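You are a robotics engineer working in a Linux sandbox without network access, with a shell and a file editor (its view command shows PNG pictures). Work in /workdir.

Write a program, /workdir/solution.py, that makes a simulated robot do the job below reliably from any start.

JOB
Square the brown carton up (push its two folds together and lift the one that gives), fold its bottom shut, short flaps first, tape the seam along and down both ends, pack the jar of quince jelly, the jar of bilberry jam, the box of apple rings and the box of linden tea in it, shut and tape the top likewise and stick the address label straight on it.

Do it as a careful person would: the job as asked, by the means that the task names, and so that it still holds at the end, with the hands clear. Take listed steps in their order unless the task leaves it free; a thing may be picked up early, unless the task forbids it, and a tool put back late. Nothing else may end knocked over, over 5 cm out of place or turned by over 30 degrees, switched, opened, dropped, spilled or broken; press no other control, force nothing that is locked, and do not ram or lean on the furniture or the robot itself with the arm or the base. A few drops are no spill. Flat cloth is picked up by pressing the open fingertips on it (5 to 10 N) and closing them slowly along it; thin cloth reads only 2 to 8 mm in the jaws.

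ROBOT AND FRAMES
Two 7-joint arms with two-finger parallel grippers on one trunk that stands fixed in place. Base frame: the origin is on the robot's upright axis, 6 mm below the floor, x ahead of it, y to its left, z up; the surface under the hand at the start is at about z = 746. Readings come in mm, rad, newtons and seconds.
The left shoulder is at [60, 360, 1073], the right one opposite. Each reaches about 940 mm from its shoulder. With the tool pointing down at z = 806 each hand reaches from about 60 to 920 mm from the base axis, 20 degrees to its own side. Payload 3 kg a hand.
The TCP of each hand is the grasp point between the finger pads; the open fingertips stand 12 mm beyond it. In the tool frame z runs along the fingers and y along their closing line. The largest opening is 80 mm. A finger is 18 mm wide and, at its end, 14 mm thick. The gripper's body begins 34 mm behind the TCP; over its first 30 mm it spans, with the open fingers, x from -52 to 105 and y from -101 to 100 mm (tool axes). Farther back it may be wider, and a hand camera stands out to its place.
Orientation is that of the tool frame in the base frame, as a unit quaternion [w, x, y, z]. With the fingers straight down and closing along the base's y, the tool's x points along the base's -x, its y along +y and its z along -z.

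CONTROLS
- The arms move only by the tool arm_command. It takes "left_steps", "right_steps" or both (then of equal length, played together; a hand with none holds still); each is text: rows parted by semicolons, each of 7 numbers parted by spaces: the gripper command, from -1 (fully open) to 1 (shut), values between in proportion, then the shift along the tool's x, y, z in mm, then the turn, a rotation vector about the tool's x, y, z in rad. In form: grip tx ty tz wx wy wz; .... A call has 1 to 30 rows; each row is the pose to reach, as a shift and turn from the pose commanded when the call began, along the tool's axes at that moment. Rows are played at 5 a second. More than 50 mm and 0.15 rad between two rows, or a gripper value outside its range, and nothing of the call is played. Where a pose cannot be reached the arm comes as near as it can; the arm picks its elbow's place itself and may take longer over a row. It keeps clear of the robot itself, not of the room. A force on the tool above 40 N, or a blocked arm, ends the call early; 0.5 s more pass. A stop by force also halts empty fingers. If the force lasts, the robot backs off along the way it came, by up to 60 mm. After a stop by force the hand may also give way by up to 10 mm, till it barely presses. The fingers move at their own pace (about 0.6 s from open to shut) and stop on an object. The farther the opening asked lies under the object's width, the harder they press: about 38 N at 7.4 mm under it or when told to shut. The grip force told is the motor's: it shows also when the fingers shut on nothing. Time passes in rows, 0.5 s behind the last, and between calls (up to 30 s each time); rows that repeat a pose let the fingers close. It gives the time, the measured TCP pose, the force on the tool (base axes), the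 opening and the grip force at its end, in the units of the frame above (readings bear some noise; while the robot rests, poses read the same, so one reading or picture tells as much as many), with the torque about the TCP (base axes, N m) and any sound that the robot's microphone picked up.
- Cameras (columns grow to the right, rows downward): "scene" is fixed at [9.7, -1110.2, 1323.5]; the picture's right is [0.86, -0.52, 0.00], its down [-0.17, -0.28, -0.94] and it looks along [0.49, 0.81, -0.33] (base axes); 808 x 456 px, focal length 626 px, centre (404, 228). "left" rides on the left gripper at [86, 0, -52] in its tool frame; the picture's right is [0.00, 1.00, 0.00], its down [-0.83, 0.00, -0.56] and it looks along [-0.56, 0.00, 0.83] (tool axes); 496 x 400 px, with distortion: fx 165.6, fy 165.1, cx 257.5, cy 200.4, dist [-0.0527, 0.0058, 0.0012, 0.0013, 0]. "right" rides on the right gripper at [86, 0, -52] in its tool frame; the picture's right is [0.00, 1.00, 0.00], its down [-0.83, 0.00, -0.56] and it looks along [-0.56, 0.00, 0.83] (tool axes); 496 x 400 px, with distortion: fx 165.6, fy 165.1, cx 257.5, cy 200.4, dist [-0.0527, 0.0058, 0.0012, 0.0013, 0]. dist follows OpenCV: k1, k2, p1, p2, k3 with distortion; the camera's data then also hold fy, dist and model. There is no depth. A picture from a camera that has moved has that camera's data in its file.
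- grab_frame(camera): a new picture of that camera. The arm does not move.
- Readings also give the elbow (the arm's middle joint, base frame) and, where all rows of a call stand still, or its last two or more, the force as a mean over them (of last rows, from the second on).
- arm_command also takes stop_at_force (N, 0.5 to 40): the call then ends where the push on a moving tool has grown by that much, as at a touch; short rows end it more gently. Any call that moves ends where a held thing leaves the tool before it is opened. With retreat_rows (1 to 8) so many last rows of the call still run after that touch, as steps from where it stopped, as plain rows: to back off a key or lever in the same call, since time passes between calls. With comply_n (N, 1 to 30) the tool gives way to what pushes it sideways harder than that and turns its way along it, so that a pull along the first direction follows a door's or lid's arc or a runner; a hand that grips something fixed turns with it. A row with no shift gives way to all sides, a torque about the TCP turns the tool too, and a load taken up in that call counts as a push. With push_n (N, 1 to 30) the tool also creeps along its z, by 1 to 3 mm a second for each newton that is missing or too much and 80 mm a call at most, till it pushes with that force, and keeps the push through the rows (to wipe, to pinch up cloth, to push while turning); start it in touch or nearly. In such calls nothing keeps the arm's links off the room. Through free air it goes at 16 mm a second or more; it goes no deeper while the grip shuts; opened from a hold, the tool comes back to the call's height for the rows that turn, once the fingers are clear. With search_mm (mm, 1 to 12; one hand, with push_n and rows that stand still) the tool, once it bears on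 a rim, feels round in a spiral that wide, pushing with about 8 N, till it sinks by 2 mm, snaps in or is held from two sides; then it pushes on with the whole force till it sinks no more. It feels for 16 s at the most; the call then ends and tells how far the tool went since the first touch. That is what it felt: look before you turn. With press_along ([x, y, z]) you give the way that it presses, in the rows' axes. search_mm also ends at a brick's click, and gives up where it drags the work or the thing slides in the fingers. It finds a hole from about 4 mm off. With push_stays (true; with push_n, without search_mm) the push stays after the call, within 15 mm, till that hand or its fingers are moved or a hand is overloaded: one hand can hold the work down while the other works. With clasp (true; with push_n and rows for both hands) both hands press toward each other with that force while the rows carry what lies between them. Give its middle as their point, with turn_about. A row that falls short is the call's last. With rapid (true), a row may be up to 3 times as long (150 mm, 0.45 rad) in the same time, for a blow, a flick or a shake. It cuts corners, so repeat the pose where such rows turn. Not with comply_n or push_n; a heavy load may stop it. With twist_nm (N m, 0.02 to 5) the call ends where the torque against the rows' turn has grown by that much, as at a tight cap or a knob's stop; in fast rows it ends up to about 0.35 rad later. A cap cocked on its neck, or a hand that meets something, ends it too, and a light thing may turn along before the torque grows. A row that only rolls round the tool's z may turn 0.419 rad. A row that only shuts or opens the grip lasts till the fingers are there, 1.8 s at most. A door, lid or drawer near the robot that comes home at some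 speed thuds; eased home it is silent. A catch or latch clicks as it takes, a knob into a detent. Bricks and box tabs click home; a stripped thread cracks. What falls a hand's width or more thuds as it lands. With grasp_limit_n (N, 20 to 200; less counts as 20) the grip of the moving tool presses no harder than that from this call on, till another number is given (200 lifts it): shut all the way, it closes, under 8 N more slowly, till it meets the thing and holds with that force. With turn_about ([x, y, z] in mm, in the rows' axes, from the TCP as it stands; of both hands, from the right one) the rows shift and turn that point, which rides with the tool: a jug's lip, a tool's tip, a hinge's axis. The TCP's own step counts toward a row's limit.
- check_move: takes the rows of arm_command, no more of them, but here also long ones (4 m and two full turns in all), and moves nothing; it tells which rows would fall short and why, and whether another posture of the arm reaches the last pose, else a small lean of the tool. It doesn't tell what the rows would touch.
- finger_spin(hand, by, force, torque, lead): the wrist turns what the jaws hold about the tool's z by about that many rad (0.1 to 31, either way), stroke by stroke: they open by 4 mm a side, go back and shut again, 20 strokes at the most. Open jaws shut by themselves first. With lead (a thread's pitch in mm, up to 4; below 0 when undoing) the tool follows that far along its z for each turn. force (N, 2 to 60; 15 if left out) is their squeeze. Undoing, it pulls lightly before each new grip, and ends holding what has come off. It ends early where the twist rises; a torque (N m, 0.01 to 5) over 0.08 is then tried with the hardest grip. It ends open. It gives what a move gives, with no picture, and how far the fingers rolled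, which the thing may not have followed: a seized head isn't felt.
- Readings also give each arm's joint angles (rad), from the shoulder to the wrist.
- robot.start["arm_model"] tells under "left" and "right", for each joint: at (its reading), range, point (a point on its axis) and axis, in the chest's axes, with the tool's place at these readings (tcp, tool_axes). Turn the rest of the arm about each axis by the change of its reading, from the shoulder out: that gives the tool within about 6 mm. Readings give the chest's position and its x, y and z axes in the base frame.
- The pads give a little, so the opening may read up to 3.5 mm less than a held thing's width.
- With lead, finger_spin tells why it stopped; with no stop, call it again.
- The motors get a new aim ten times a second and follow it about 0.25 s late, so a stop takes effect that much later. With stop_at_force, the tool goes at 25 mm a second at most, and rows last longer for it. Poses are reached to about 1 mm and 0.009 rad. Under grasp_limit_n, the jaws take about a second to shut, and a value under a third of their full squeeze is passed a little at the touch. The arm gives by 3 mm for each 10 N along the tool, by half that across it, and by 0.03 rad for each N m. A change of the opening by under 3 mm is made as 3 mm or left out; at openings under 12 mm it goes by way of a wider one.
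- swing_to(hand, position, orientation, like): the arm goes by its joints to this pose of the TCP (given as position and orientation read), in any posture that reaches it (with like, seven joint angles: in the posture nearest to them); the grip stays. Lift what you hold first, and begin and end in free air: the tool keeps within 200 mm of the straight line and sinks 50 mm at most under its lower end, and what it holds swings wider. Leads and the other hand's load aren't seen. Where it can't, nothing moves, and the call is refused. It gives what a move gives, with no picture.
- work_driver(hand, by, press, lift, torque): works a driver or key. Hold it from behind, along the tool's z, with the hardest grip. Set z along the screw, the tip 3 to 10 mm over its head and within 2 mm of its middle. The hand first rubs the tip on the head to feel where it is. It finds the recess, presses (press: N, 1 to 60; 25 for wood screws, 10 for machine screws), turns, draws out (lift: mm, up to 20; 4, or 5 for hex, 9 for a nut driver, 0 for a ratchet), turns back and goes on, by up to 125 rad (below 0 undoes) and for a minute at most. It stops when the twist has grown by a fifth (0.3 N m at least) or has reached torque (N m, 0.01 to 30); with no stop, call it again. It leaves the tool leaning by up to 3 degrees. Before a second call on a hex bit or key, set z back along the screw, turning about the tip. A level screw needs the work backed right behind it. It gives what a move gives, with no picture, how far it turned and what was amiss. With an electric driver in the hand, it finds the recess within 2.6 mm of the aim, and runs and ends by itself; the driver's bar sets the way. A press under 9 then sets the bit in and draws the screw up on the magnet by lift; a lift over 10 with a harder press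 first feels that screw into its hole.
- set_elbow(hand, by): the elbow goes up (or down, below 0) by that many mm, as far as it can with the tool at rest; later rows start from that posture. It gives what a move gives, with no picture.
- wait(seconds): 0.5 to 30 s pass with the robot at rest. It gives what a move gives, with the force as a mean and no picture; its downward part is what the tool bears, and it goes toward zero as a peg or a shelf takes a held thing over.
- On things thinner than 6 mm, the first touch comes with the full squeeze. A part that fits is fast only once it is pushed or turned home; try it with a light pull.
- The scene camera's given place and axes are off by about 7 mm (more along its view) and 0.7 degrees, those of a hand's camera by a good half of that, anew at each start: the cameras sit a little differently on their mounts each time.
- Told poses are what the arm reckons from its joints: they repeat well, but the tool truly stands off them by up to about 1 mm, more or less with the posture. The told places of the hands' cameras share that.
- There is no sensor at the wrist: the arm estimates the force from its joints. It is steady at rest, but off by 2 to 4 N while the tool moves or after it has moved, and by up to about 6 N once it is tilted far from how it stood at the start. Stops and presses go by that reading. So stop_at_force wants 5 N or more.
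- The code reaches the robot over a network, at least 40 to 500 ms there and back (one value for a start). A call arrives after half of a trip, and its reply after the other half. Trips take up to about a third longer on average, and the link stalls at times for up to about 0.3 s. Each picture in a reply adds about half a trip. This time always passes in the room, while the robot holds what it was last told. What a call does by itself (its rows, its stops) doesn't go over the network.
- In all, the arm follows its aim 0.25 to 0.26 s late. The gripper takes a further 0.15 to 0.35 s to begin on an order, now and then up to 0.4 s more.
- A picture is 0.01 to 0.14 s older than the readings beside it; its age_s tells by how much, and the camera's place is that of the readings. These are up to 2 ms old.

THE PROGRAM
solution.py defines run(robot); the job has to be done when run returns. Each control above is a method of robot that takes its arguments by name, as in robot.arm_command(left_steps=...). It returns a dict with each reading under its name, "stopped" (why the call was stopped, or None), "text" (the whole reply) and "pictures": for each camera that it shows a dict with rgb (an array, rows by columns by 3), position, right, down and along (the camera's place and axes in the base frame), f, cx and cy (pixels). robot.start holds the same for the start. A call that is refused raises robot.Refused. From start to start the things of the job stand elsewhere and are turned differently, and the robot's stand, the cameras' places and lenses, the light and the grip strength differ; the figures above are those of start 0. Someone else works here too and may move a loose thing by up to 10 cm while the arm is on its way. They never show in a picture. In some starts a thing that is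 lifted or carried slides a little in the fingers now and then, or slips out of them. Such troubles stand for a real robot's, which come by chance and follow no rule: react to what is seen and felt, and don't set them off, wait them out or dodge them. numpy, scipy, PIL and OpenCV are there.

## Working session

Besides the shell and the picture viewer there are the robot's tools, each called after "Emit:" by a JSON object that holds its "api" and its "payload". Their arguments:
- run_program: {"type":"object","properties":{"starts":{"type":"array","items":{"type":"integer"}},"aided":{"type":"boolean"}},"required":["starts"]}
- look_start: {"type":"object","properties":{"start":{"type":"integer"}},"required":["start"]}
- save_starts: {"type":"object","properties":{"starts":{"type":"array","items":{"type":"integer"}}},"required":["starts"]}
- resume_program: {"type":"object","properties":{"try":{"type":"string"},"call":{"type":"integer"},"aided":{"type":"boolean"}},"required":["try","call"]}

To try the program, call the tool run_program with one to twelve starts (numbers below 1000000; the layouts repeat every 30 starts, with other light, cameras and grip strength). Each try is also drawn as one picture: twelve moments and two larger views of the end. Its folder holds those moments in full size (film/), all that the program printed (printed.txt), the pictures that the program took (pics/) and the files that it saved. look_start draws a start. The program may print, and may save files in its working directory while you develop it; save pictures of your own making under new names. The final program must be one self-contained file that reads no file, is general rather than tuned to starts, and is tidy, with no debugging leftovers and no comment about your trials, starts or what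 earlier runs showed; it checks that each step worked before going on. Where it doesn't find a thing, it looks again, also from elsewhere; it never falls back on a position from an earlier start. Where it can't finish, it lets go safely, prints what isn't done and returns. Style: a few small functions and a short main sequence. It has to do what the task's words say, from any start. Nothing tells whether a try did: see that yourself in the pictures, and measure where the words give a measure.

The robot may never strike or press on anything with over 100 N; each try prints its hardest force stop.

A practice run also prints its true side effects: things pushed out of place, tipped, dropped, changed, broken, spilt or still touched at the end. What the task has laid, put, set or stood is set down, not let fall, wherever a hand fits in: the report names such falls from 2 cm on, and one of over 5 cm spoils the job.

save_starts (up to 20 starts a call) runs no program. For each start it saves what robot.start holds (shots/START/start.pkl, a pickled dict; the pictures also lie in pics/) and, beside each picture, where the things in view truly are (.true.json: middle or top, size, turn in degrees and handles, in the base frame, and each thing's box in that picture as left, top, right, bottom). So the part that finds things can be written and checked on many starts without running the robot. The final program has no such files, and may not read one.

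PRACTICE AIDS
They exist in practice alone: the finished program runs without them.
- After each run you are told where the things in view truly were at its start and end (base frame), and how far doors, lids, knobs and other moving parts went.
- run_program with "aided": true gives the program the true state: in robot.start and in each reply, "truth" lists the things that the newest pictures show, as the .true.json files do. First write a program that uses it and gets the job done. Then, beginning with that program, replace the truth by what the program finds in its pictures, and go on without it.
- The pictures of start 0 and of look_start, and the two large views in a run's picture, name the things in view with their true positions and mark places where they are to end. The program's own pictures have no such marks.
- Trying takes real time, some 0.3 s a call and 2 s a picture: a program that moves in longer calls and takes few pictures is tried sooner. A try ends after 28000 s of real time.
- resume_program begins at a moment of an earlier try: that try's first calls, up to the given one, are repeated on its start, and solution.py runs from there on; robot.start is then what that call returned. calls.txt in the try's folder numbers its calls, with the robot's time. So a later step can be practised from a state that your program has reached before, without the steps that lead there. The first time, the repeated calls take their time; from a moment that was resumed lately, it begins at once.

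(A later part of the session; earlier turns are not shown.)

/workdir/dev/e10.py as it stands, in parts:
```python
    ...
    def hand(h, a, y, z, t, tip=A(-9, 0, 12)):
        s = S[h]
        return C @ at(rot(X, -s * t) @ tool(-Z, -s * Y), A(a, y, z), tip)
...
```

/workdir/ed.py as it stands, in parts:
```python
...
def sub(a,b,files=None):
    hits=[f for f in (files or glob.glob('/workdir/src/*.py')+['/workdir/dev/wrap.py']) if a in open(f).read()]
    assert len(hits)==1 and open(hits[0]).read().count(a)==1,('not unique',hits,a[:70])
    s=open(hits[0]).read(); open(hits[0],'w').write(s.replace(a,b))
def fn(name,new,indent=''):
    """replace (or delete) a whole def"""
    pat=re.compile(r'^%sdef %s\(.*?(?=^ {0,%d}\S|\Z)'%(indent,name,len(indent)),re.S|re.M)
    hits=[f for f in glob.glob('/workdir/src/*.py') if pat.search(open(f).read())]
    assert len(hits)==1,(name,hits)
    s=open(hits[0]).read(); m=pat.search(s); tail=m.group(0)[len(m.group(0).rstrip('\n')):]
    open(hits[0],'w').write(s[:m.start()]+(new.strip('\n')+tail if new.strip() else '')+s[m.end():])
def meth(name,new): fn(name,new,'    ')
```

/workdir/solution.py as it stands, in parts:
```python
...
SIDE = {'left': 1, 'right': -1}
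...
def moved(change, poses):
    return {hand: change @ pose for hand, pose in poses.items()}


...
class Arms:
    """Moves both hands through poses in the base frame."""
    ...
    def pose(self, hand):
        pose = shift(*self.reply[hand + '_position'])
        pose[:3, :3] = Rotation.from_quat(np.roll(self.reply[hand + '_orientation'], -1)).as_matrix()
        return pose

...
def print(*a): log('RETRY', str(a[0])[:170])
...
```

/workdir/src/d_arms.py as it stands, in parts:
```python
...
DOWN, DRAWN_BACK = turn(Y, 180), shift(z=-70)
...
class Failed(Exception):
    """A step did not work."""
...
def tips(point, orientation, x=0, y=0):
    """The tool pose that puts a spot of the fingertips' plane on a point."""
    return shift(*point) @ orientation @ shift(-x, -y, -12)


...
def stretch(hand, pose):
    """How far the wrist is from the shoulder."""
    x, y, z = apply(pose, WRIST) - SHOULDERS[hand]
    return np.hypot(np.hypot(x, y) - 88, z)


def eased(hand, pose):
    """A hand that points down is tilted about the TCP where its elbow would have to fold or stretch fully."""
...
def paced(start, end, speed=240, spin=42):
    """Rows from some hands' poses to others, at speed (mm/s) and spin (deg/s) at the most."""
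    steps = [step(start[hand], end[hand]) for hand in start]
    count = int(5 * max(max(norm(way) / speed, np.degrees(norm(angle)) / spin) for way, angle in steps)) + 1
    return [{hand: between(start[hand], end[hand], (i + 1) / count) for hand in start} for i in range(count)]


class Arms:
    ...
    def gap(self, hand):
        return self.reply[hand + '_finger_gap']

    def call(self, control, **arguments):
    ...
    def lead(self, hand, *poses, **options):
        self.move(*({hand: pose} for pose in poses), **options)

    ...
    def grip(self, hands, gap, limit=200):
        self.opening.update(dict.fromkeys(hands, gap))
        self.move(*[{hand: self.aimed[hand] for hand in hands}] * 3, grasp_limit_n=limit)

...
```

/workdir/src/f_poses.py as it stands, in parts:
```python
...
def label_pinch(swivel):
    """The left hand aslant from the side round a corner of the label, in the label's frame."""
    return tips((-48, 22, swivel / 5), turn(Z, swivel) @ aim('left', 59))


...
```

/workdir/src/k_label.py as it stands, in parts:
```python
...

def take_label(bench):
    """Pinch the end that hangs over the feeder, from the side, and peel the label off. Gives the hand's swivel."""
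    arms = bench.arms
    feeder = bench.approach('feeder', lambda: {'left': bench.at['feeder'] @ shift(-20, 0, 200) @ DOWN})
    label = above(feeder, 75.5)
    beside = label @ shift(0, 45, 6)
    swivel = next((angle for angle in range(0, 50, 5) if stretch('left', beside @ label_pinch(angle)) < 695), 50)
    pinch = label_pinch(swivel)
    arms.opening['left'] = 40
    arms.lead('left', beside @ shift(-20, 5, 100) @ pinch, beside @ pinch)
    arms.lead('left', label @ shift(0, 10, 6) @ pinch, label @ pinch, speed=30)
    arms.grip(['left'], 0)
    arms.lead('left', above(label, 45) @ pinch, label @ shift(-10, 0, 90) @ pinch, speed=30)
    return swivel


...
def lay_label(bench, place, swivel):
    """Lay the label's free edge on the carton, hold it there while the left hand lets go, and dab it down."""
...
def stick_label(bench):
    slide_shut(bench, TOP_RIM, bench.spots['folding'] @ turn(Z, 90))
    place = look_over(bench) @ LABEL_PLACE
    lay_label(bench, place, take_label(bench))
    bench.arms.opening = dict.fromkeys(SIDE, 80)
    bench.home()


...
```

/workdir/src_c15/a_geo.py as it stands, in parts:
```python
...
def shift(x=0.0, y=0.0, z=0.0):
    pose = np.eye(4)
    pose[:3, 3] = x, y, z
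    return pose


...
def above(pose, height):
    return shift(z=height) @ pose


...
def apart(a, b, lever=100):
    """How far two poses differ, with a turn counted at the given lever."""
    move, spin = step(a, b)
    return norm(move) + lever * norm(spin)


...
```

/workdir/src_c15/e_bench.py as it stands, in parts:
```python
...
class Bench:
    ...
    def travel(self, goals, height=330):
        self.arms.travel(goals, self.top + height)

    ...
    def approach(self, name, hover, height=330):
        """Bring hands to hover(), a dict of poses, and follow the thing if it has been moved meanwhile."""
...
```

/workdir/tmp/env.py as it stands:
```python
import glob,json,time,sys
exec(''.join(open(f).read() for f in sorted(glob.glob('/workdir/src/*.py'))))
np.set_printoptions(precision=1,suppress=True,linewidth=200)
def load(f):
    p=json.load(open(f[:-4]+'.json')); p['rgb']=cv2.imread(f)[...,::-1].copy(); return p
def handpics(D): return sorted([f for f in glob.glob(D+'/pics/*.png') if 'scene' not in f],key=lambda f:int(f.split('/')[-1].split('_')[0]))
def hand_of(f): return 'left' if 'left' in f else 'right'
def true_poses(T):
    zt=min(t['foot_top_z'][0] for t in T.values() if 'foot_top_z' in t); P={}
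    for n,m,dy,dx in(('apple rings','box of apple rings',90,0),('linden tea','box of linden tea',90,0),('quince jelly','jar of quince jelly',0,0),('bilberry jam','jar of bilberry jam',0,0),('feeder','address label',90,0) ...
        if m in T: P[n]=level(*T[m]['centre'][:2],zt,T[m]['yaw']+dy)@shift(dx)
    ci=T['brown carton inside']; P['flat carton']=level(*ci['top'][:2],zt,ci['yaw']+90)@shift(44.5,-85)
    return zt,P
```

View /workdir/tmp/o.png

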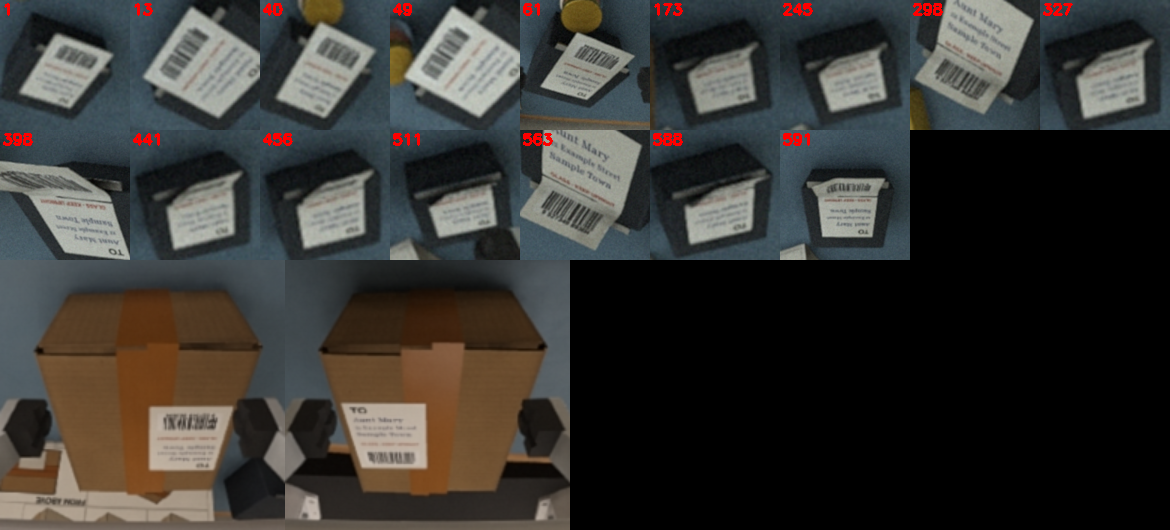

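```bash
cd /workdir && awk '/^\[6[0-9]\]|^\[7[0-9]\]|^\[8[0-5]\]|   \[[67][0-9]\]/' runs/114_start62408/log.txt | cut -c1-120 | head -14; python3 - <<'E'
from ed import *
meth('move', '''    def play(self, rows, **options):
        for first in range(0, len(rows), 30):
            batch = rows[first:first + 30]
            steps = {hand + '_steps': '; '.join(self.row(hand, row[hand]) for row in batch) for hand in batch[0]}
            self.call('arm_command', **steps, **options)
            self.aimed.update(batch[-1])

    def move(self, *waypoints, speed=220, spin=40, **options):
        """Go through waypoints, each a dict of poses by hand. A slow move goes on once after the jolt of a touch."""
        rows = [{hand: self.aimed[hand] for waypoint in waypoints for hand in waypoint}]
        for waypoint in waypoints:
            for row in paced(rows[-1], {**rows[-1], **waypoint}, speed, spin):
                rows += paced(rows[-1], {hand: eased(hand, row[hand]) for hand in row})
        rows.append(rows[-1])
        try:
            self.play(rows[1:], **options)
        except Blocked:
            off = [max(apart(self.aimed[hand], row[hand], 100) for hand in row) for row in rows]
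            if options or speed > 30 or min(off) > 8:
                raise
            self.play(rows[np.argmin(off):])
''')
fn('take_label', '''def smooth_label(bench):
    """Stroke along just over the label on its feeder, so that its free end lies flat if it has been brushed up."""
    arms, feeder = bench.arms, bench.at['feeder']
    arms.opening['left'] = 0
    bench.travel({'left': feeder @ tips((15, 0, 110), DOWN)}, 330)
    arms.lead('left', *(feeder @ tips((along, 0, 83), DOWN) for along in (15, -70)), speed=50)
    arms.lead('left', above(arms.aimed['left'], 30))
    arms.opening['left'] = 80


def take_label(bench):
    """Pinch the end that hangs over the feeder, from the side, and peel the label off. Gives the hand's swivel."""
    arms = bench.arms
    feeder = bench.approach('feeder', lambda: {'left': bench.at['feeder'] @ shift(-20, 0, 200) @ DOWN})
    label = above(feeder, 75.5)
    beside = label @ shift(0, 45, 6)
    swivel = next((angle for angle in range(0, 50, 5) if stretch('left', beside @ label_pinch(angle)) < 695), 50)
    pinch = label_pinch(swivel)
    arms.opening['left'] = 40
    arms.lead('left', beside @ shift(-20, 5, 100) @ pinch, beside @ pinch)
    arms.lead('left', label @ shift(0, 10, 6) @ pinch, label @ pinch, speed=30)
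    arms.grip(['left'], 0)
    if arms.gap('left') > 8:
        raise Failed('the fingers have caught the feeder')
    arms.lead('left', above(label, 45) @ pinch, label @ shift(-10, 0, 90) @ pinch, speed=30)
    return swivel
''')
sub("    lay_label(bench, place, take_label(bench))", "    smooth_label(bench)\n    lay_label(bench, place, take_label(bench))")
E
grep -h "take_label>grip" runs/{094,095,102,106,114}_*/log.txt | grep -oE " g[0-9]+" | sort | uniq -c; grep -A3 "^def apart" src/a_geo.py; grep -A4 "    def travel" src/e_bench.py; WATCH=smooth_label,take_label ./b.sh - 114_start62408 stick_label
```

```text
[60] 100s approach>travel:1033 L(625,240,882) e(-0,0,-0) F(0,0,0) g80 
   [61] in_place quince jelly True (.79,.79) (626.7,241.1,-164.5) true (626,240,771,34,0)
[62] 102s close_in>travel:1012 L(627,241,841) e(-0,-0,-0) F(0,2,1) g64 
   [63] in_place quince jelly True (.81,.81) (626.4,240.7,-167.7) true (626,240,771,34,0)
[64] 106s take>close_in>feel:504 L(626,241,797) e(-0,0,0) F(0,2,0) g64 
[65] 108s take>close_in>grip:1020 L(626,241,797) e(-0,0,0) F(0,2,0) g43 
[66] 110s attempt>make_room>carry:1120 L(626,241,897) e(0,0,-0) F(-0,1,-2) g43 
[67] 116s set_down>travel:1048 L(781,380,836) e(1,0,-1) F(0,-0,-1) g43 
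[68] 118s carry>set_down>feel:504 L(780,380,797) e(-0,0,0) F(0,-1,-1) g43 
[69] 120s set_down>let_go>grip:516 L(780,380,797) e(-0,0,0) F(0,-1,0) g65 
[70] 122s carry>set_down>let_go:518 L(780,380,867) e(-0,0,0) F(1,-0,-1) g65 
   [74] in_place quince jelly True (.69,.66) (776.8,379.0,-167.6) true (780,380,771,34,0)
[78] 134s approach>travel:1033 R(449,-302,882) e(0,-0,-0) F(-1,2,0) g80 
   [79] in_place bilberry jam True (1.00,1.00) (448.0,-301.6,-170.6) true (449,-302,771,-48,0)
     37  g0
      1  g13
      1  g4
def apart(a, b, lever=100):
    """How far two poses differ, with a turn counted at the given lever."""
    move, spin = step(a, b)
    return norm(move) + lever * norm(spin)
    def travel(self, goals, height=330):
        self.arms.travel(goals, self.top + height)

    def home(self, hands=SIDE, out=290):
        """Take the hands up and aside, into an easy posture."""resume 114_start62408 565
```

Emit:
{"api": "resume_program", "payload": {"try": "114_start62408", "call": 565, "aided": true}}

```text
start 62408: the program ran to its end; ended at 1349 s after 99 calls; force stops 0; side effects: none; picture: runs/115_start62408/film.png
truly, at the start (base frame, mm): jar of quince jelly middle [574.0, 196.0, 771.0], turned 34.0 degrees; brown carton inside top [497.0, 32.0, 829.0], turned -109.0 degrees; jar of bilberry jam middle [449.0, -302.0, 771.0], turned -48.0 degrees; box of apple rings middle [363.0, -278.0, 760.0], turned -13.0 degrees; box of linden tea middle [517.0, 363.0, 758.0], turned -33.0 degrees; address label middle [703.0, 247.0, 815.0], turned -115.0 degrees; brown carton back top flap middle [573.0, -173.0, 752.0], turned to 0.0 degrees (shut 90.0, open 0.0); brown carton right top flap middle [558.0, -205.0, 745.0],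 turned to -0.0 degrees (shut 90.0, open 0.0); brown carton back wall middle [484.0, -143.0, 752.0], turned to 178.0 degrees (shut 90.0, open 0.0); brown carton right wall middle [473.0, -176.0, 745.0], turned to 2.0 degrees (shut 90.0, open 0.0); brown carton left bottom flap middle [466.0, 80.0, 749.0], turned to 0.0 degrees (shut 90.0, open 0.0); brown carton left wall middle [551.0, 51.0, 749.0], turned to 2.0 degrees (shut 90.0, open 0.0); label feeder middle [727.0, 236.0, 778.0], turned -115.0 degrees; leaflet middle [886.0, -115.0, 873.0], turned -92.0 degrees; brown carton front top flap middle [628.0, -12.0, 742.0], turned to 0.0 degrees (shut 90.0, open 0.0); brown carton front bottom flap middle [451.0, 48.0, 742.0], turned to 0.0 degrees (shut 90.0, open 0.0)
truly, at the end (base frame, mm): brown carton middle [499.0, 88.0, 793.0], turned 0.0 degrees; address label middle [504.0, 44.0, 845.0], turned -89.0 degrees; brown carton front top flap middle [500.0, 45.0, 843.0], turned to 90.0 degrees (shut 90.0, open 0.0); brown carton back top flap middle [507.0, -42.0, 843.0], turned to 89.9 degrees (shut 90.0, open 0.0); brown carton back wall middle [507.0, -85.0, 793.0], turned to 92.3 degrees (shut 90.0, open 0.0); brown carton left top flap middle [424.0, 3.0, 840.0], turned to 89.7 degrees (shut 90.0, open 0.0); blue tape gun middle [535.0, -506.0, 769.0], turned 0.0 degrees; brown carton right top flap middle [582.0, 0.0, 840.0], turned to 89.7 degrees (shut 90.0, open 0.0); label feeder middle [727.0, 236.0, 778.0], turned -115.0 degrees; brown carton left wall middle [381.0, 1.0, 793.0], turned to 87.7 degrees (shut 90.0, open 0.0); brown carton back bottom flap middle [507.0, -42.0, 742.0], turned to 90.0 degrees (shut 90.0, open 0.0); brown carton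 right wall middle [625.0, 2.0, 793.0], turned to 87.7 degrees (shut 90.0, open 0.0)
truly, parts that move: brown carton back top flap turns from 90 (shut) to 0 (open) degrees: 0 at the start, 0 to 90.3 on the way, 89.9 at the end; brown carton right top flap turns from 90 (shut) to 0 (open) degrees: -0 at the start, -0 to 93.5 on the way, 89.7 at the end; brown carton back wall turns from 90 (shut) to 0 (open) degrees: 178 at the start, 85.3 to 178 on the way, 92.3 at the end; brown carton right wall turns from 90 (shut) to 0 (open) degrees: 2 at the start, 2 to 94.7 on the way, 87.7 at the end; brown carton left bottom flap turns from 90 (shut) to 0 (open) degrees: 0 at the start, 0 to 90 on the way, 89.7 at the end; brown carton left wall turns from 90 (shut) to 0 (open) degrees: 2 at the start, 2 to 94.7 on the way, 87.7 at the end; brown carton front top flap turns from 90 (shut) to 0 (open) degrees: 0 at the start, -0.1 to 90.3 on the way, 90 at the end; brown carton front bottom flap turns from 90 (shut) to 0 (open) degrees: 0 at the start, -1.9 to 90.3 on the way, 90 at the end
```

```bash
cd /workdir; sed -n '/smooth_label/,$p' runs/115_*/log.txt | grep -E "label\(|CHECK|take_label|smooth|feeder|RETRY" | sed -E 's/l[tb]=.*yaw-?[0-9]+//; s/attempt>stick_label>//' | cut -c1-110 | head -22; rm -rf src_c15; cp -r src src_c15
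```

```text
[591] 1178s stick_label>smooth_label>play:489 L(640,277,834) e(-0,-0,-0) F(0,0,-0) g0 
      pic 592  label(703,247,815,-115,0,815,816)
[593] 1179s stick_label>smooth_label>play:489 L(640,277,865) e(0,-0,-0) F(-1,1,-0) g0 
      pic 594  label(703,247,815,-115,0,815,816)
   [596] in_place feeder True (.75,.75) (704.4,246.5,-25.4) true (703,247,815,-25,0)
[597] 1186s stick_label>take_label>play:489 L(694,337,827) e(-0,-0,-0) F(0,-2,0) g40 
      pic 598  label(703,247,815,-115,0,815,816)
[599] 1188s stick_label>take_label>play:489 L(674,296,821) e(-0,-0,-0) F(-2,-2,-1) g40 
      pic 600  label(703,247,815,-115,0,815,816)
[601] 1190s take_label>grip>play:489 L(674,295,826) e(-1,-1,4) F(-6,-2,10) g0 
      pic 602  label(703,245,822,-115,0,815,829)
[603] 1195s stick_label>take_label>play:489 L(666,300,911) e(0,-1,0) F(0,-2,-2) g0 
      pic 604  label(698,262,885,-114,40,854,916)
CHECK held 0.725 (-3.8,2.4,7.4)
CHECK label 0.73 (-6.1,0.7,0.1) true ['(1.0)', 0]
CHECK label 0.74 (-6.0,0.6,0.0) true ['(1.0)', 0]
```

```bash
cd /workdir/tmp && cat > t94.py <<'E'
from env import *
class R:
    Refused=KeyError
    def __init__(s,stops): s.stops=stops; s.start=s.rep(800,None)
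    def rep(s,z,st): return dict(text='',stopped=st,**{h+k:v for h in SIDE for k,v in(('_position',[500,SIDE[h]*200,z]),('_orientation',[0,0,1,0]))})
    def arm_command(s,**k):
        print('  z rows',[round(float(r.split()[3]),1) for r in k['left_steps'].split(';')]); s.stops-=1
        return s.rep(788,'the force on the tool passed its limit' if s.stops>=0 else None)
for stops,speed in((1,15),(2,15),(1,100)):
    a=Arms(R(stops))
    try: a.move(moved(shift(z=-18),a.aimed),speed=speed); print('ok',a.aimed['left'][2,3])
    except Blocked: print('blocked')
E
python3 t94.py; cd ..; cat src/*.py > solution.py; python3 dev/lint.py; python3 -m py_compile solution.py; cp solution.py tmp/solution_116.py; grep -nE "truth|open\(|print\(|#" solution.py | grep -v "# ------" | cut -c1-150
```

```text
  z rows [2.6, 5.1, 7.7, 10.3, 12.9, 15.4, 18.0, 18.0]
  z rows [0.9, 3.4, 6.0, 6.0]
ok 782.0
  z rows [2.6, 5.1, 7.7, 10.3, 12.9, 15.4, 18.0, 18.0]
  z rows [0.9, 3.4, 6.0, 6.0]
blocked
  z rows [18.0, 18.0]
blocked
90:# log(R/G), log(G/B) and log brightness, relative to the gripper's white shell
97:BOTTOM_RIM, TOP_RIM = FLAP + WALL, CARD + WALL  # heights of the upper hinges, with the bottom up or the top up
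568:# Places of the left hand's camera (x, y, z), with the hand's twist and pitch; the right hand mirrors them.
754:# The carton's frame stands on the table under its middle, with y along its length.
845:# The places (x, y, yaw) of the carton at which the arms can do each part of the work, and the ideal one.
846:# For taping they lie on an arc about the right shoulder, where neither the wrist nor the elbow comes to its end.
1342:# The roller's way: along the seam, over the top face, and the gun's pitch.
1429:        print(f'tape gun: {failure}')
1627:            print(f'{act.__name__}: {failure}')
1636:            print('Not done:', ', '.join(rest.__name__.replace('_', ' ') for rest in STEPS[index:]))
1638:    print('The carton is packed, taped and labelled.')
```

Emit:
{"api": "run_program", "payload": {"starts": [200018,211126,222234,233342,244450,255558,266667,277789,288890,300021,311122,322228]}}

```text
start 200018: the program ran to its end; ended at 1661 s after 673 calls; force stops 0; side effects: none; picture: runs/116_start200018/film.png
truly, at the start (base frame, mm): jar of quince jelly middle [574.0, 196.0, 774.0], turned 34.0 degrees; brown carton inside top [497.0, 32.0, 832.0], turned -109.0 degrees; jar of bilberry jam middle [449.0, -302.0, 774.0], turned -48.0 degrees; box of apple rings middle [363.0, -278.0, 763.0], turned -13.0 degrees; box of linden tea middle [517.0, 363.0, 761.0], turned -33.0 degrees; address label middle [703.0, 247.0, 818.0], turned -115.0 degrees; brown carton back top flap middle [573.0, -173.0, 755.0], turned to 0.0 degrees (shut 90.0, open 0.0); brown carton left bottom flap middle [466.0, 80.0, 752.0], turned to 0.0 degrees (shut 90.0, open 0.0); brown carton right top flap middle [558.0, -205.0, 748.0], turned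 to -0.0 degrees (shut 90.0, open 0.0); label feeder middle [727.0, 236.0, 781.0], turned -115.0 degrees; brown carton left wall middle [551.0, 51.0, 752.0], turned to 2.0 degrees (shut 90.0, open 0.0); brown carton front bottom flap middle [451.0, 48.0, 745.0], turned to 0.0 degrees (shut 90.0, open 0.0); leaflet middle [886.0, -115.0, 876.0], turned -92.0 degrees; brown carton back wall middle [484.0, -143.0, 755.0], turned to 178.0 degrees (shut 90.0, open 0.0); brown carton right wall middle [473.0, -176.0, 748.0], turned to 2.0 degrees (shut 90.0, open 0.0); brown carton left top flap middle [636.0, 22.0, 752.0], turned to 0.0 degrees (shut 90.0, open 0.0)
truly, at the end (base frame, mm): brown carton middle [499.0, 88.0, 796.0], turned 0.0 degrees; address label middle [503.0, 44.0, 848.0], turned -89.0 degrees; brown carton front top flap middle [499.0, 45.0, 846.0], turned to 90.0 degrees (shut 90.0, open 0.0); brown carton back top flap middle [506.0, -42.0, 846.0], turned to 89.9 degrees (shut 90.0, open 0.0); brown carton back wall middle [506.0, -85.0, 796.0], turned to 92.3 degrees (shut 90.0, open 0.0); brown carton left top flap middle [424.0, 3.0, 843.0], turned to 89.7 degrees (shut 90.0, open 0.0); blue tape gun middle [541.0, -506.0, 772.0], turned 0.0 degrees; brown carton right top flap middle [581.0, 0.0, 843.0], turned to 89.7 degrees (shut 90.0, open 0.0); label feeder middle [727.0, 236.0, 781.0], turned -115.0 degrees; brown carton left wall middle [381.0, 1.0, 796.0], turned to 87.7 degrees (shut 90.0, open 0.0); brown carton back bottom flap middle [506.0, -42.0, 745.0], turned to 90.0 degrees (shut 90.0, open 0.0); brown carton right wall middle [625.0, 2.0, 796.0], turned to 87.7 degrees (shut 90.0, open 0.0)
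truly, parts that move: brown carton back top flap turns from 90 (shut) to 0 (open) degrees: 0 at the start, 0 to 90.3 on the way, 89.9 at the end; brown carton left bottom flap turns from 90 (shut) to 0 (open) degrees: 0 at the start, 0 to 90 on the way, 89.7 at the end; brown carton right top flap turns from 90 (shut) to 0 (open) degrees: -0 at the start, -0 to 93.3 on the way, 89.7 at the end; brown carton left wall turns from 90 (shut) to 0 (open) degrees: 2 at the start, 2 to 94.7 on the way, 87.7 at the end; brown carton front bottom flap turns from 90 (shut) to 0 (open) degrees: 0 at the start, -2.1 to 90.3 on the way, 90 at the end; brown carton back wall turns from 90 (shut) to 0 (open) degrees: 178 at the start, 85.3 to 178 on the way, 92.3 at the end; brown carton right wall turns from 90 (shut) to 0 (open) degrees: 2 at the start, 2 to 94.7 on the way, 87.7 at the end; brown carton left top flap turns from 90 (shut) to 0 (open) degrees: 0 at the start, -0.1 to 92.2 on the way, 89.7 at the end
The carton is packed, taped and labelled.

start 211126: the program ran to its end; ended at 1470 s after 681 calls; force stops 0; side effects: none; picture: runs/116_start211126/film.png
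truly, at the start (base frame, mm): brown carton middle [610.0, 17.0, 745.0], turned -69.0 degrees; jar of quince jelly middle [649.0, 253.0, 774.0], turned 54.0 degrees; brown carton inside top [568.0, 1.0, 831.0], turned -69.0 degrees; jar of bilberry jam middle [835.0, -336.0, 774.0], turned -18.0 degrees; box of apple rings middle [695.0, -337.0, 763.0], turned -63.0 degrees; box of linden tea middle [543.0, 240.0, 761.0], turned 170.0 degrees; address label middle [785.0, 201.0, 818.0], turned -107.0 degrees; brown carton back bottom flap middle [582.0, -175.0, 755.0], turned to 0.0 degrees (shut 90.0, open 0.0); brown carton right bottom flap middle [598.0, -207.0, 748.0], turned to -0.0 degrees (shut 90.0, open 0.0); brown carton back wall middle [670.0, -142.0, 755.0], turned to 178.0 degrees (shut 90.0, open 0.0); brown carton right wall middle [682.0, -175.0, 748.0], turned to 2.0 degrees (shut 90.0, open 0.0); brown carton left bottom flap middle [513.0, 18.0, 752.0], turned to 0.0 degrees (shut 90.0, open 0.0); brown carton left wall middle [597.0, 50.0, 752.0], turned to 2.0 degrees (shut 90.0, open 0.0); brown carton front bottom flap middle [522.0, -16.0, 745.0], turned to 0.0 degrees (shut 90.0, open 0.0); brown carton left top flap middle [681.0, 81.0, 752.0], turned to 0.0 degrees (shut 90.0, open 0.0); brown carton front top flap middle [698.0, 50.0, 745.0], turned to 0.0 degrees (shut 90.0, open 0.0)
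truly, at the end (base frame, mm): brown carton middle [600.0, 135.0, 795.0], turned 0.0 degrees; address label middle [600.0, 88.0, 848.0], turned -88.0 degrees; brown carton front top flap middle [601.0, 92.0, 846.0], turned to 90.1 degrees (shut 90.0, open 0.0); brown carton left top flap middle [525.0, 49.0, 842.0], turned to 89.8 degrees (shut 90.0, open 0.0); brown carton left wall middle [482.0, 47.0, 795.0], turned to 88.2 degrees (shut 90.0, open 0.0); brown carton back top flap middle [607.0, 5.0, 846.0], turned to 90.0 degrees (shut 90.0, open 0.0); brown carton right top flap middle [682.0, 48.0, 842.0], turned to 89.8 degrees (shut 90.0, open 0.0); brown carton back wall middle [607.0, -39.0, 795.0], turned to 91.8 degrees (shut 90.0, open 0.0); brown carton right wall middle [725.0, 49.0, 795.0], turned to 88.2 degrees (shut 90.0, open 0.0)
truly, parts that move: brown carton back bottom flap turns from 90 (shut) to 0 (open) degrees: 0 at the start, -1.5 to 90.3 on the way, 90 at the end; brown carton right bottom flap turns from 90 (shut) to 0 (open) degrees: -0 at the start, -0 to 91.5 on the way, 89.7 at the end; brown carton back wall turns from 90 (shut) to 0 (open) degrees: 178 at the start, 85.1 to 178 on the way, 91.8 at the end; brown carton right wall turns from 90 (shut) to 0 (open) degrees: 2 at the start, 2 to 94.9 on the way, 88.2 at the end; brown carton left bottom flap turns from 90 (shut) to 0 (open) degrees: 0 at the start, 0 to 90 on the way, 89.7 at the end; brown carton left wall turns from 90 (shut) to 0 (open) degrees: 2 at the start, 2 to 94.9 on the way, 88.2 at the end; brown carton front bottom flap turns from 90 (shut) to 0 (open) degrees: 0 at the start, -2 to 90.3 on the way, 90 at the end; brown carton left top flap turns from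 90 (shut) to 0 (open) degrees: 0 at the start, -0.1 to 91.1 on the way, 89.8 at the end
The carton is packed, taped and labelled.

start 222234: the program ran to its end; ended at 1318 s after 616 calls; force stops 0; side effects: none; picture: runs/116_start222234/film.png
truly, at the start (base frame, mm): jar of quince jelly middle [380.0, 400.0, 767.0], turned 142.0 degrees; brown carton inside top [373.0, 6.0, 825.0], turned -3.0 degrees; jar of bilberry jam middle [527.0, -188.0, 767.0], turned 90.0 degrees; box of apple rings middle [317.0, -299.0, 756.0], turned -73.0 degrees; box of linden tea middle [306.0, 293.0, 754.0], turned -6.0 degrees; address label middle [499.0, 383.0, 812.0], turned -119.0 degrees; leaflet middle [814.0, -107.0, 869.0], turned -94.0 degrees; label feeder middle [521.0, 370.0, 774.0], turned -119.0 degrees; brown carton right bottom flap middle [575.0, -50.0, 741.0], turned to -0.0 degrees (shut 90.0, open 0.0); brown carton back bottom flap middle [540.0, -52.0, 748.0], turned to 0.0 degrees (shut 90.0, open 0.0); brown carton front top flap middle [380.0, 144.0, 738.0], turned to 0.0 degrees (shut 90.0, open 0.0); brown carton left top flap middle [345.0, 142.0, 745.0], turned to 0.0 degrees (shut 90.0, open 0.0); brown carton back wall middle [545.0, 41.0, 748.0], turned to 178.0 degrees (shut 90.0, open 0.0); brown carton back top flap middle [550.0, 135.0, 748.0], turned to 0.0 degrees (shut 90.0, open 0.0); brown carton left wall middle [340.0, 52.0, 745.0], turned to 2.0 degrees (shut 90.0, open 0.0); brown carton front bottom flap middle [370.0, -43.0, 738.0], turned to 0.0 degrees (shut 90.0, open 0.0)
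truly, at the end (base frame, mm): brown carton middle [437.0, 18.0, 789.0], turned 0.0 degrees; address label middle [442.0, -26.0, 841.0], turned -89.0 degrees; brown carton back top flap middle [444.0, -112.0, 840.0], turned to 89.9 degrees (shut 90.0, open 0.0); label feeder middle [521.0, 370.0, 774.0], turned -119.0 degrees; brown carton back wall middle [445.0, -155.0, 789.0], turned to 92.3 degrees (shut 90.0, open 0.0); brown carton right top flap middle [519.0, -69.0, 836.0], turned to 89.7 degrees (shut 90.0, open 0.0); blue tape gun middle [480.0, -438.0, 765.0], turned -8.0 degrees; brown carton left top flap middle [362.0, -67.0, 836.0], turned to 89.7 degrees (shut 90.0, open 0.0); brown carton front top flap middle [437.0, -25.0, 839.0], turned to 90.0 degrees (shut 90.0, open 0.0); brown carton right wall middle [563.0, -68.0, 789.0], turned to 87.7 degrees (shut 90.0, open 0.0); brown carton left wall middle [319.0, -69.0, 789.0], turned to 87.7 degrees (shut 90.0, open 0.0); brown carton front bottom flap middle [437.0, -25.0, 738.0], turned to 90.0 degrees (shut 90.0, open 0.0)
truly, parts that move: brown carton right bottom flap turns from 90 (shut) to 0 (open) degrees: -0 at the start, -0.1 to 92.2 on the way, 89.7 at the end; brown carton back bottom flap turns from 90 (shut) to 0 (open) degrees: 0 at the start, -1.5 to 90.3 on the way, 90 at the end; brown carton front top flap turns from 90 (shut) to 0 (open) degrees: 0 at the start, -0.6 to 90.3 on the way, 90 at the end; brown carton left top flap turns from 90 (shut) to 0 (open) degrees: 0 at the start, 0 to 92.6 on the way, 89.7 at the end; brown carton back wall turns from 90 (shut) to 0 (open) degrees: 178 at the start, 84.9 to 178 on the way, 92.3 at the end; brown carton back top flap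 turns from 90 (shut) to 0 (open) degrees: 0 at the start, -1.5 to 90.3 on the way, 89.9 at the end; brown carton left wall turns from 90 (shut) to 0 (open) degrees: 2 at the start, 2 to 95.1 on the way, 87.7 at the end; brown carton front bottom flap turns from 90 (shut) to 0 (open) degrees: 0 at the start, -2.2 to 90.3 on the way, 90 at the end
The carton is packed, taped and labelled.

start 233342: the program ran to its end; ended at 1487 s after 671 calls; force stops 0; side effects: none; picture: runs/116_start233342/film.png
truly, at the start (base frame, mm): brown carton middle [469.0, -71.0, 736.0], turned 2.0 degrees; jar of quince jelly middle [386.0, 203.0, 765.0], turned -160.0 degrees; brown carton inside top [470.0, -115.0, 823.0], turned 2.0 degrees; jar of bilberry jam middle [660.0, -278.0, 765.0], turned -91.0 degrees; box of apple rings middle [373.0, -291.0, 754.0], turned -16.0 degrees; box of linden tea middle [572.0, 311.0, 752.0], turned -48.0 degrees; address label middle [675.0, 151.0, 809.0], turned -67.0 degrees; label feeder middle [698.0, 161.0, 772.0], turned -67.0 degrees; brown carton left bottom flap middle [437.0, -162.0, 743.0], turned to 0.0 degrees (shut 90.0, open 0.0); brown carton front bottom flap middle [472.0, -165.0, 736.0], turned to 0.0 degrees (shut 90.0, open 0.0); brown carton back bottom flap middle [642.0, -159.0, 746.0], turned to 0.0 degrees (shut 90.0, open 0.0); brown carton front top flap middle [466.0, 23.0, 736.0], turned to 0.0 degrees (shut 90.0, open 0.0); brown carton back top flap middle [636.0, 28.0, 746.0], turned to 0.0 degrees (shut 90.0, open 0.0); brown carton left top flap middle [431.0, 18.0, 743.0], turned to 0.0 degrees (shut 90.0, open 0.0); brown carton left wall middle [434.0, -72.0, 743.0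], turned to 2.0 degrees (shut 90.0, open 0.0); brown carton right bottom flap middle [677.0, -154.0, 739.0], turned to -0.0 degrees (shut 90.0, open 0.0)
truly, at the end (base frame, mm): brown carton middle [481.0, 87.0, 787.0], turned 0.0 degrees; address label middle [480.0, 39.0, 840.0], turned -88.0 degrees; brown carton back top flap middle [488.0, -44.0, 838.0], turned to 89.3 degrees (shut 90.0, open 0.0); brown carton front top flap middle [481.0, 43.0, 838.0], turned to 89.5 degrees (shut 90.0, open 0.0); brown carton back wall middle [488.0, -87.0, 787.0], turned to 92.3 degrees (shut 90.0, open 0.0); brown carton left top flap middle [406.0, 1.0, 834.0], turned to 89.7 degrees (shut 90.0, open 0.0); brown carton right top flap middle [563.0, -2.0, 834.0], turned to 89.7 degrees (shut 90.0, open 0.0); label feeder middle [698.0, 161.0, 772.0], turned -67.0 degrees; blue tape gun middle [626.0, -496.0, 763.0], turned -3.0 degrees; brown carton back bottom flap middle [488.0, -44.0, 736.0], turned to 90.0 degrees (shut 90.0, open 0.0); brown carton left wall middle [362.0, 0.0, 787.0], turned to 87.7 degrees (shut 90.0, open 0.0); brown carton right wall middle [606.0, 0.0, 787.0], turned to 87.7 degrees (shut 90.0, open 0.0)
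truly, parts that move: brown carton left bottom flap turns from 90 (shut) to 0 (open) degrees: 0 at the start, 0 to 90 on the way, 89.7 at the end; brown carton front bottom flap turns from 90 (shut) to 0 (open) degrees: 0 at the start, -2.2 to 90.3 on the way, 90 at the end; brown carton back bottom flap turns from 90 (shut) to 0 (open) degrees: 0 at the start, -1.5 to 90.3 on the way, 90 at the end; brown carton front top flap turns from 90 (shut) to 0 (open) degrees: 0 at the start, -0.7 to 90.3 on the way, 89.5 at the end; brown carton back top flap turns from 90 (shut) to 0 (open) degrees: 0 at the start, 0 to 90.3 on the way, 89.3 at the end; brown carton left top flap turns from 90 (shut) to 0 (open) degrees: 0 at the start, 0 to 92.2 on the way, 89.7 at the end; brown carton left wall turns from 90 (shut) to 0 (open) degrees: 2 at the start, 2 to 94.8 on the way, 87.7 at the end; brown carton right bottom flap turns from 90 (shut) to 0 (open) degrees: -0 at the start, -0.1 to 92.4 on the way, 89.7 at the end
The carton is packed, taped and labelled.

start 244450: the program ran to its end; ended at 1422 s after 606 calls; force stops 0; side effects: none; picture: runs/116_start244450/film.png
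truly, at the start (base frame, mm): jar of quince jelly middle [412.0, 57.0, 766.0], turned -3.0 degrees; brown carton inside top [534.0, -18.0, 824.0], turned -107.0 degrees; jar of bilberry jam middle [666.0, -414.0, 766.0], turned -117.0 degrees; box of apple rings middle [519.0, -350.0, 755.0], turned 74.0 degrees; box of linden tea middle [611.0, 250.0, 753.0], turned 147.0 degrees; address label middle [738.0, 176.0, 811.0], turned -117.0 degrees; brown carton left bottom flap middle [501.0, 29.0, 744.0], turned to 0.0 degrees (shut 90.0, open 0.0); brown carton back top flap middle [618.0, -220.0, 747.0], turned to 0.0 degrees (shut 90.0, open 0.0); brown carton right top flap middle [604.0, -253.0, 740.0], turned to -0.0 degrees (shut 90.0, open 0.0); brown carton left wall middle [587.0, 3.0, 744.0], turned to 2.0 degrees (shut 90.0, open 0.0); brown carton front bottom flap middle [487.0, -3.0, 737.0], turned to 0.0 degrees (shut 90.0, open 0.0); brown carton back wall middle [528.0, -193.0, 747.0], turned to 178.0 degrees (shut 90.0, open 0.0); brown carton right wall middle [518.0, -227.0, 740.0], turned to 2.0 degrees (shut 90.0, open 0.0); label feeder middle [761.0, 165.0, 773.0], turned -117.0 degrees; leaflet middle [851.0, -160.0, 868.0], turned -90.0 degrees; brown carton left top flap middle [673.0, -23.0, 744.0], turned to 0.0 degrees (shut 90.0, open 0.0)
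truly, at the end (base frame, mm): brown carton middle [529.0, 88.0, 788.0], turned 0.0 degrees; address label middle [530.0, 43.0, 840.0], turned -89.0 degrees; brown carton front top flap middle [529.0, 45.0, 838.0], turned to 90.1 degrees (shut 90.0, open 0.0); brown carton back top flap middle [536.0, -42.0, 838.0], turned to 90.1 degrees (shut 90.0, open 0.0); brown carton back wall middle [536.0, -85.0, 788.0], turned to 92.3 degrees (shut 90.0, open 0.0); brown carton left top flap middle [454.0, 2.0, 835.0], turned to 89.8 degrees (shut 90.0, open 0.0); brown carton right top flap middle [611.0, 0.0, 835.0], turned to 89.8 degrees (shut 90.0, open 0.0); brown carton left wall middle [411.0, 1.0, 788.0], turned to 87.7 degrees (shut 90.0, open 0.0); brown carton back bottom flap middle [536.0, -42.0, 737.0], turned to 90.0 degrees (shut 90.0, open 0.0); label feeder middle [761.0, 165.0, 773.0], turned -117.0 degrees; brown carton right wall middle [654.0, 2.0, 788.0], turned to 87.7 degrees (shut 90.0, open 0.0); blue tape gun middle [560.0, -588.0, 764.0], turned -12.0 degrees
truly, parts that move: brown carton left bottom flap turns from 90 (shut) to 0 (open) degrees: 0 at the start, 0 to 90 on the way, 89.7 at the end; brown carton back top flap turns from 90 (shut) to 0 (open) degrees: 0 at the start, 0 to 90.3 on the way, 90.1 at the end; brown carton right top flap turns from 90 (shut) to 0 (open) degrees: -0 at the start, -0 to 93.2 on the way, 89.8 at the end; brown carton left wall turns from 90 (shut) to 0 (open) degrees: 2 at the start, 2 to 94.6 on the way, 87.7 at the end; brown carton front bottom flap turns from 90 (shut) to 0 (open) degrees: 0 at the start, -2 to 90.3 on the way, 90 at the end; brown carton back wall turns from 90 (shut) to 0 (open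) degrees: 178 at the start, 85.4 to 178 on the way, 92.3 at the end; brown carton right wall turns from 90 (shut) to 0 (open) degrees: 2 at the start, 2 to 94.6 on the way, 87.7 at the end; brown carton left top flap turns from 90 (shut) to 0 (open) degrees: 0 at the start, 0 to 93 on the way, 89.8 at the end
The carton is packed, taped and labelled.

start 255558: the program ran to its end; ended at 1784 s after 781 calls; force stops 1, the hardest at 48 N; side effects: none; picture: runs/116_start255558/film.png
truly, at the start (base frame, mm): brown carton middle [476.0, 29.0, 733.0], turned -85.0 degrees; jar of quince jelly middle [398.0, 298.0, 762.0], turned 101.0 degrees; brown carton inside top [431.0, 25.0, 819.0], turned -85.0 degrees; jar of bilberry jam middle [459.0, -304.0, 762.0], turned 0.0 degrees; box of apple rings middle [367.0, -352.0, 751.0], turned 75.0 degrees; box of linden tea middle [487.0, 275.0, 749.0], turned 41.0 degrees; address label middle [591.0, 269.0, 806.0], turned -85.0 degrees; brown carton back wall middle [490.0, -141.0, 742.0], turned to 178.0 degrees (shut 90.0, open 0.0); brown carton back top flap middle [583.0, -133.0, 742.0], turned to 0.0 degrees (shut 90.0, open 0.0); brown carton right wall middle [493.0, -176.0, 736.0], turned to 2.0 degrees (shut 90.0, open 0.0); brown carton right top flap middle [583.0, -168.0, 736.0], turned to -0.0 degrees (shut 90.0, open 0.0); label feeder middle [617.0, 271.0, 768.0], turned -85.0 degrees; brown carton back bottom flap middle [396.0, -149.0, 742.0], turned to 0.0 degrees (shut 90.0, open 0.0); brown carton left wall middle [473.0, 64.0, 740.0], turned to 2.0 degrees (shut 90.0, open 0.0); brown carton right bottom flap middle [403.0, -183.0, 736.0], turned to -0.0 degrees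 (shut 90.0, open 0.0); brown carton left top flap middle [563.0, 71.0, 740.0], turned to 0.0 degrees (shut 90.0, open 0.0)
truly, at the end (base frame, mm): brown carton middle [446.0, 7.0, 783.0], turned 1.0 degrees; address label middle [445.0, -36.0, 836.0], turned -89.0 degrees; brown carton back top flap middle [454.0, -123.0, 834.0], turned to 89.9 degrees (shut 90.0, open 0.0); brown carton back wall middle [454.0, -166.0, 783.0], turned to 92.3 degrees (shut 90.0, open 0.0); brown carton right top flap middle [529.0, -80.0, 830.0], turned to 89.7 degrees (shut 90.0, open 0.0); brown carton left top flap middle [371.0, -79.0, 830.0], turned to 89.7 degrees (shut 90.0, open 0.0); label feeder middle [617.0, 271.0, 768.0], turned -85.0 degrees; brown carton front top flap middle [446.0, -36.0, 834.0], turned to 90.0 degrees (shut 90.0, open 0.0); blue tape gun middle [555.0, -463.0, 760.0], turned 10.0 degrees; brown carton right wall middle [572.0, -78.0, 783.0], turned to 87.7 degrees (shut 90.0, open 0.0); brown carton back bottom flap middle [454.0, -123.0, 733.0], turned to 90.0 degrees (shut 90.0, open 0.0); brown carton left wall middle [328.0, -81.0, 783.0], turned to 87.7 degrees (shut 90.0, open 0.0); brown carton front bottom flap middle [446.0, -36.0, 733.0], turned to 90.0 degrees (shut 90.0, open 0.0)
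truly, parts that move: brown carton back wall turns from 90 (shut) to 0 (open) degrees: 178 at the start, 85.1 to 178 on the way, 92.3 at the end; brown carton back top flap turns from 90 (shut) to 0 (open) degrees: 0 at the start, -1.6 to 90.3 on the way, 89.9 at the end; brown carton right wall turns from 90 (shut) to 0 (open) degrees: 2 at the start, 2 to 94.9 on the way, 87.7 at the end; brown carton right top flap turns from 90 (shut) to 0 (open) degrees: -0 at the start, -0 to 93.9 on the way, 89.7 at the end; brown carton back bottom flap turns from 90 (shut) to 0 (open) degrees: 0 at the start, -1.5 to 90.3 on the way, 90 at the end; brown carton left wall turns from 90 (shut) to 0 (open) degrees: 2 at the start, 2 to 94.9 on the way, 87.7 at the end; brown carton right bottom flap turns from 90 (shut) to 0 (open) degrees: -0 at the start, -0 to 92 on the way, 89.7 at the end; brown carton left top flap turns from 90 (shut) to 0 (open) degrees: 0 at the start, 0 to 92.7 on the way, 89.7 at the end
make_room: stopped in row 1 (right hand): the force on the tool passed its limit at 48 N (the readings are from after the stop); the commanded pose is now the measured one
pack: there was nothing to press on
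The carton is packed, taped and labelled.

start 266667: the program ran to its end; ended at 1428 s after 632 calls; force stops 0; side effects: none; picture: runs/116_start266667/film.png
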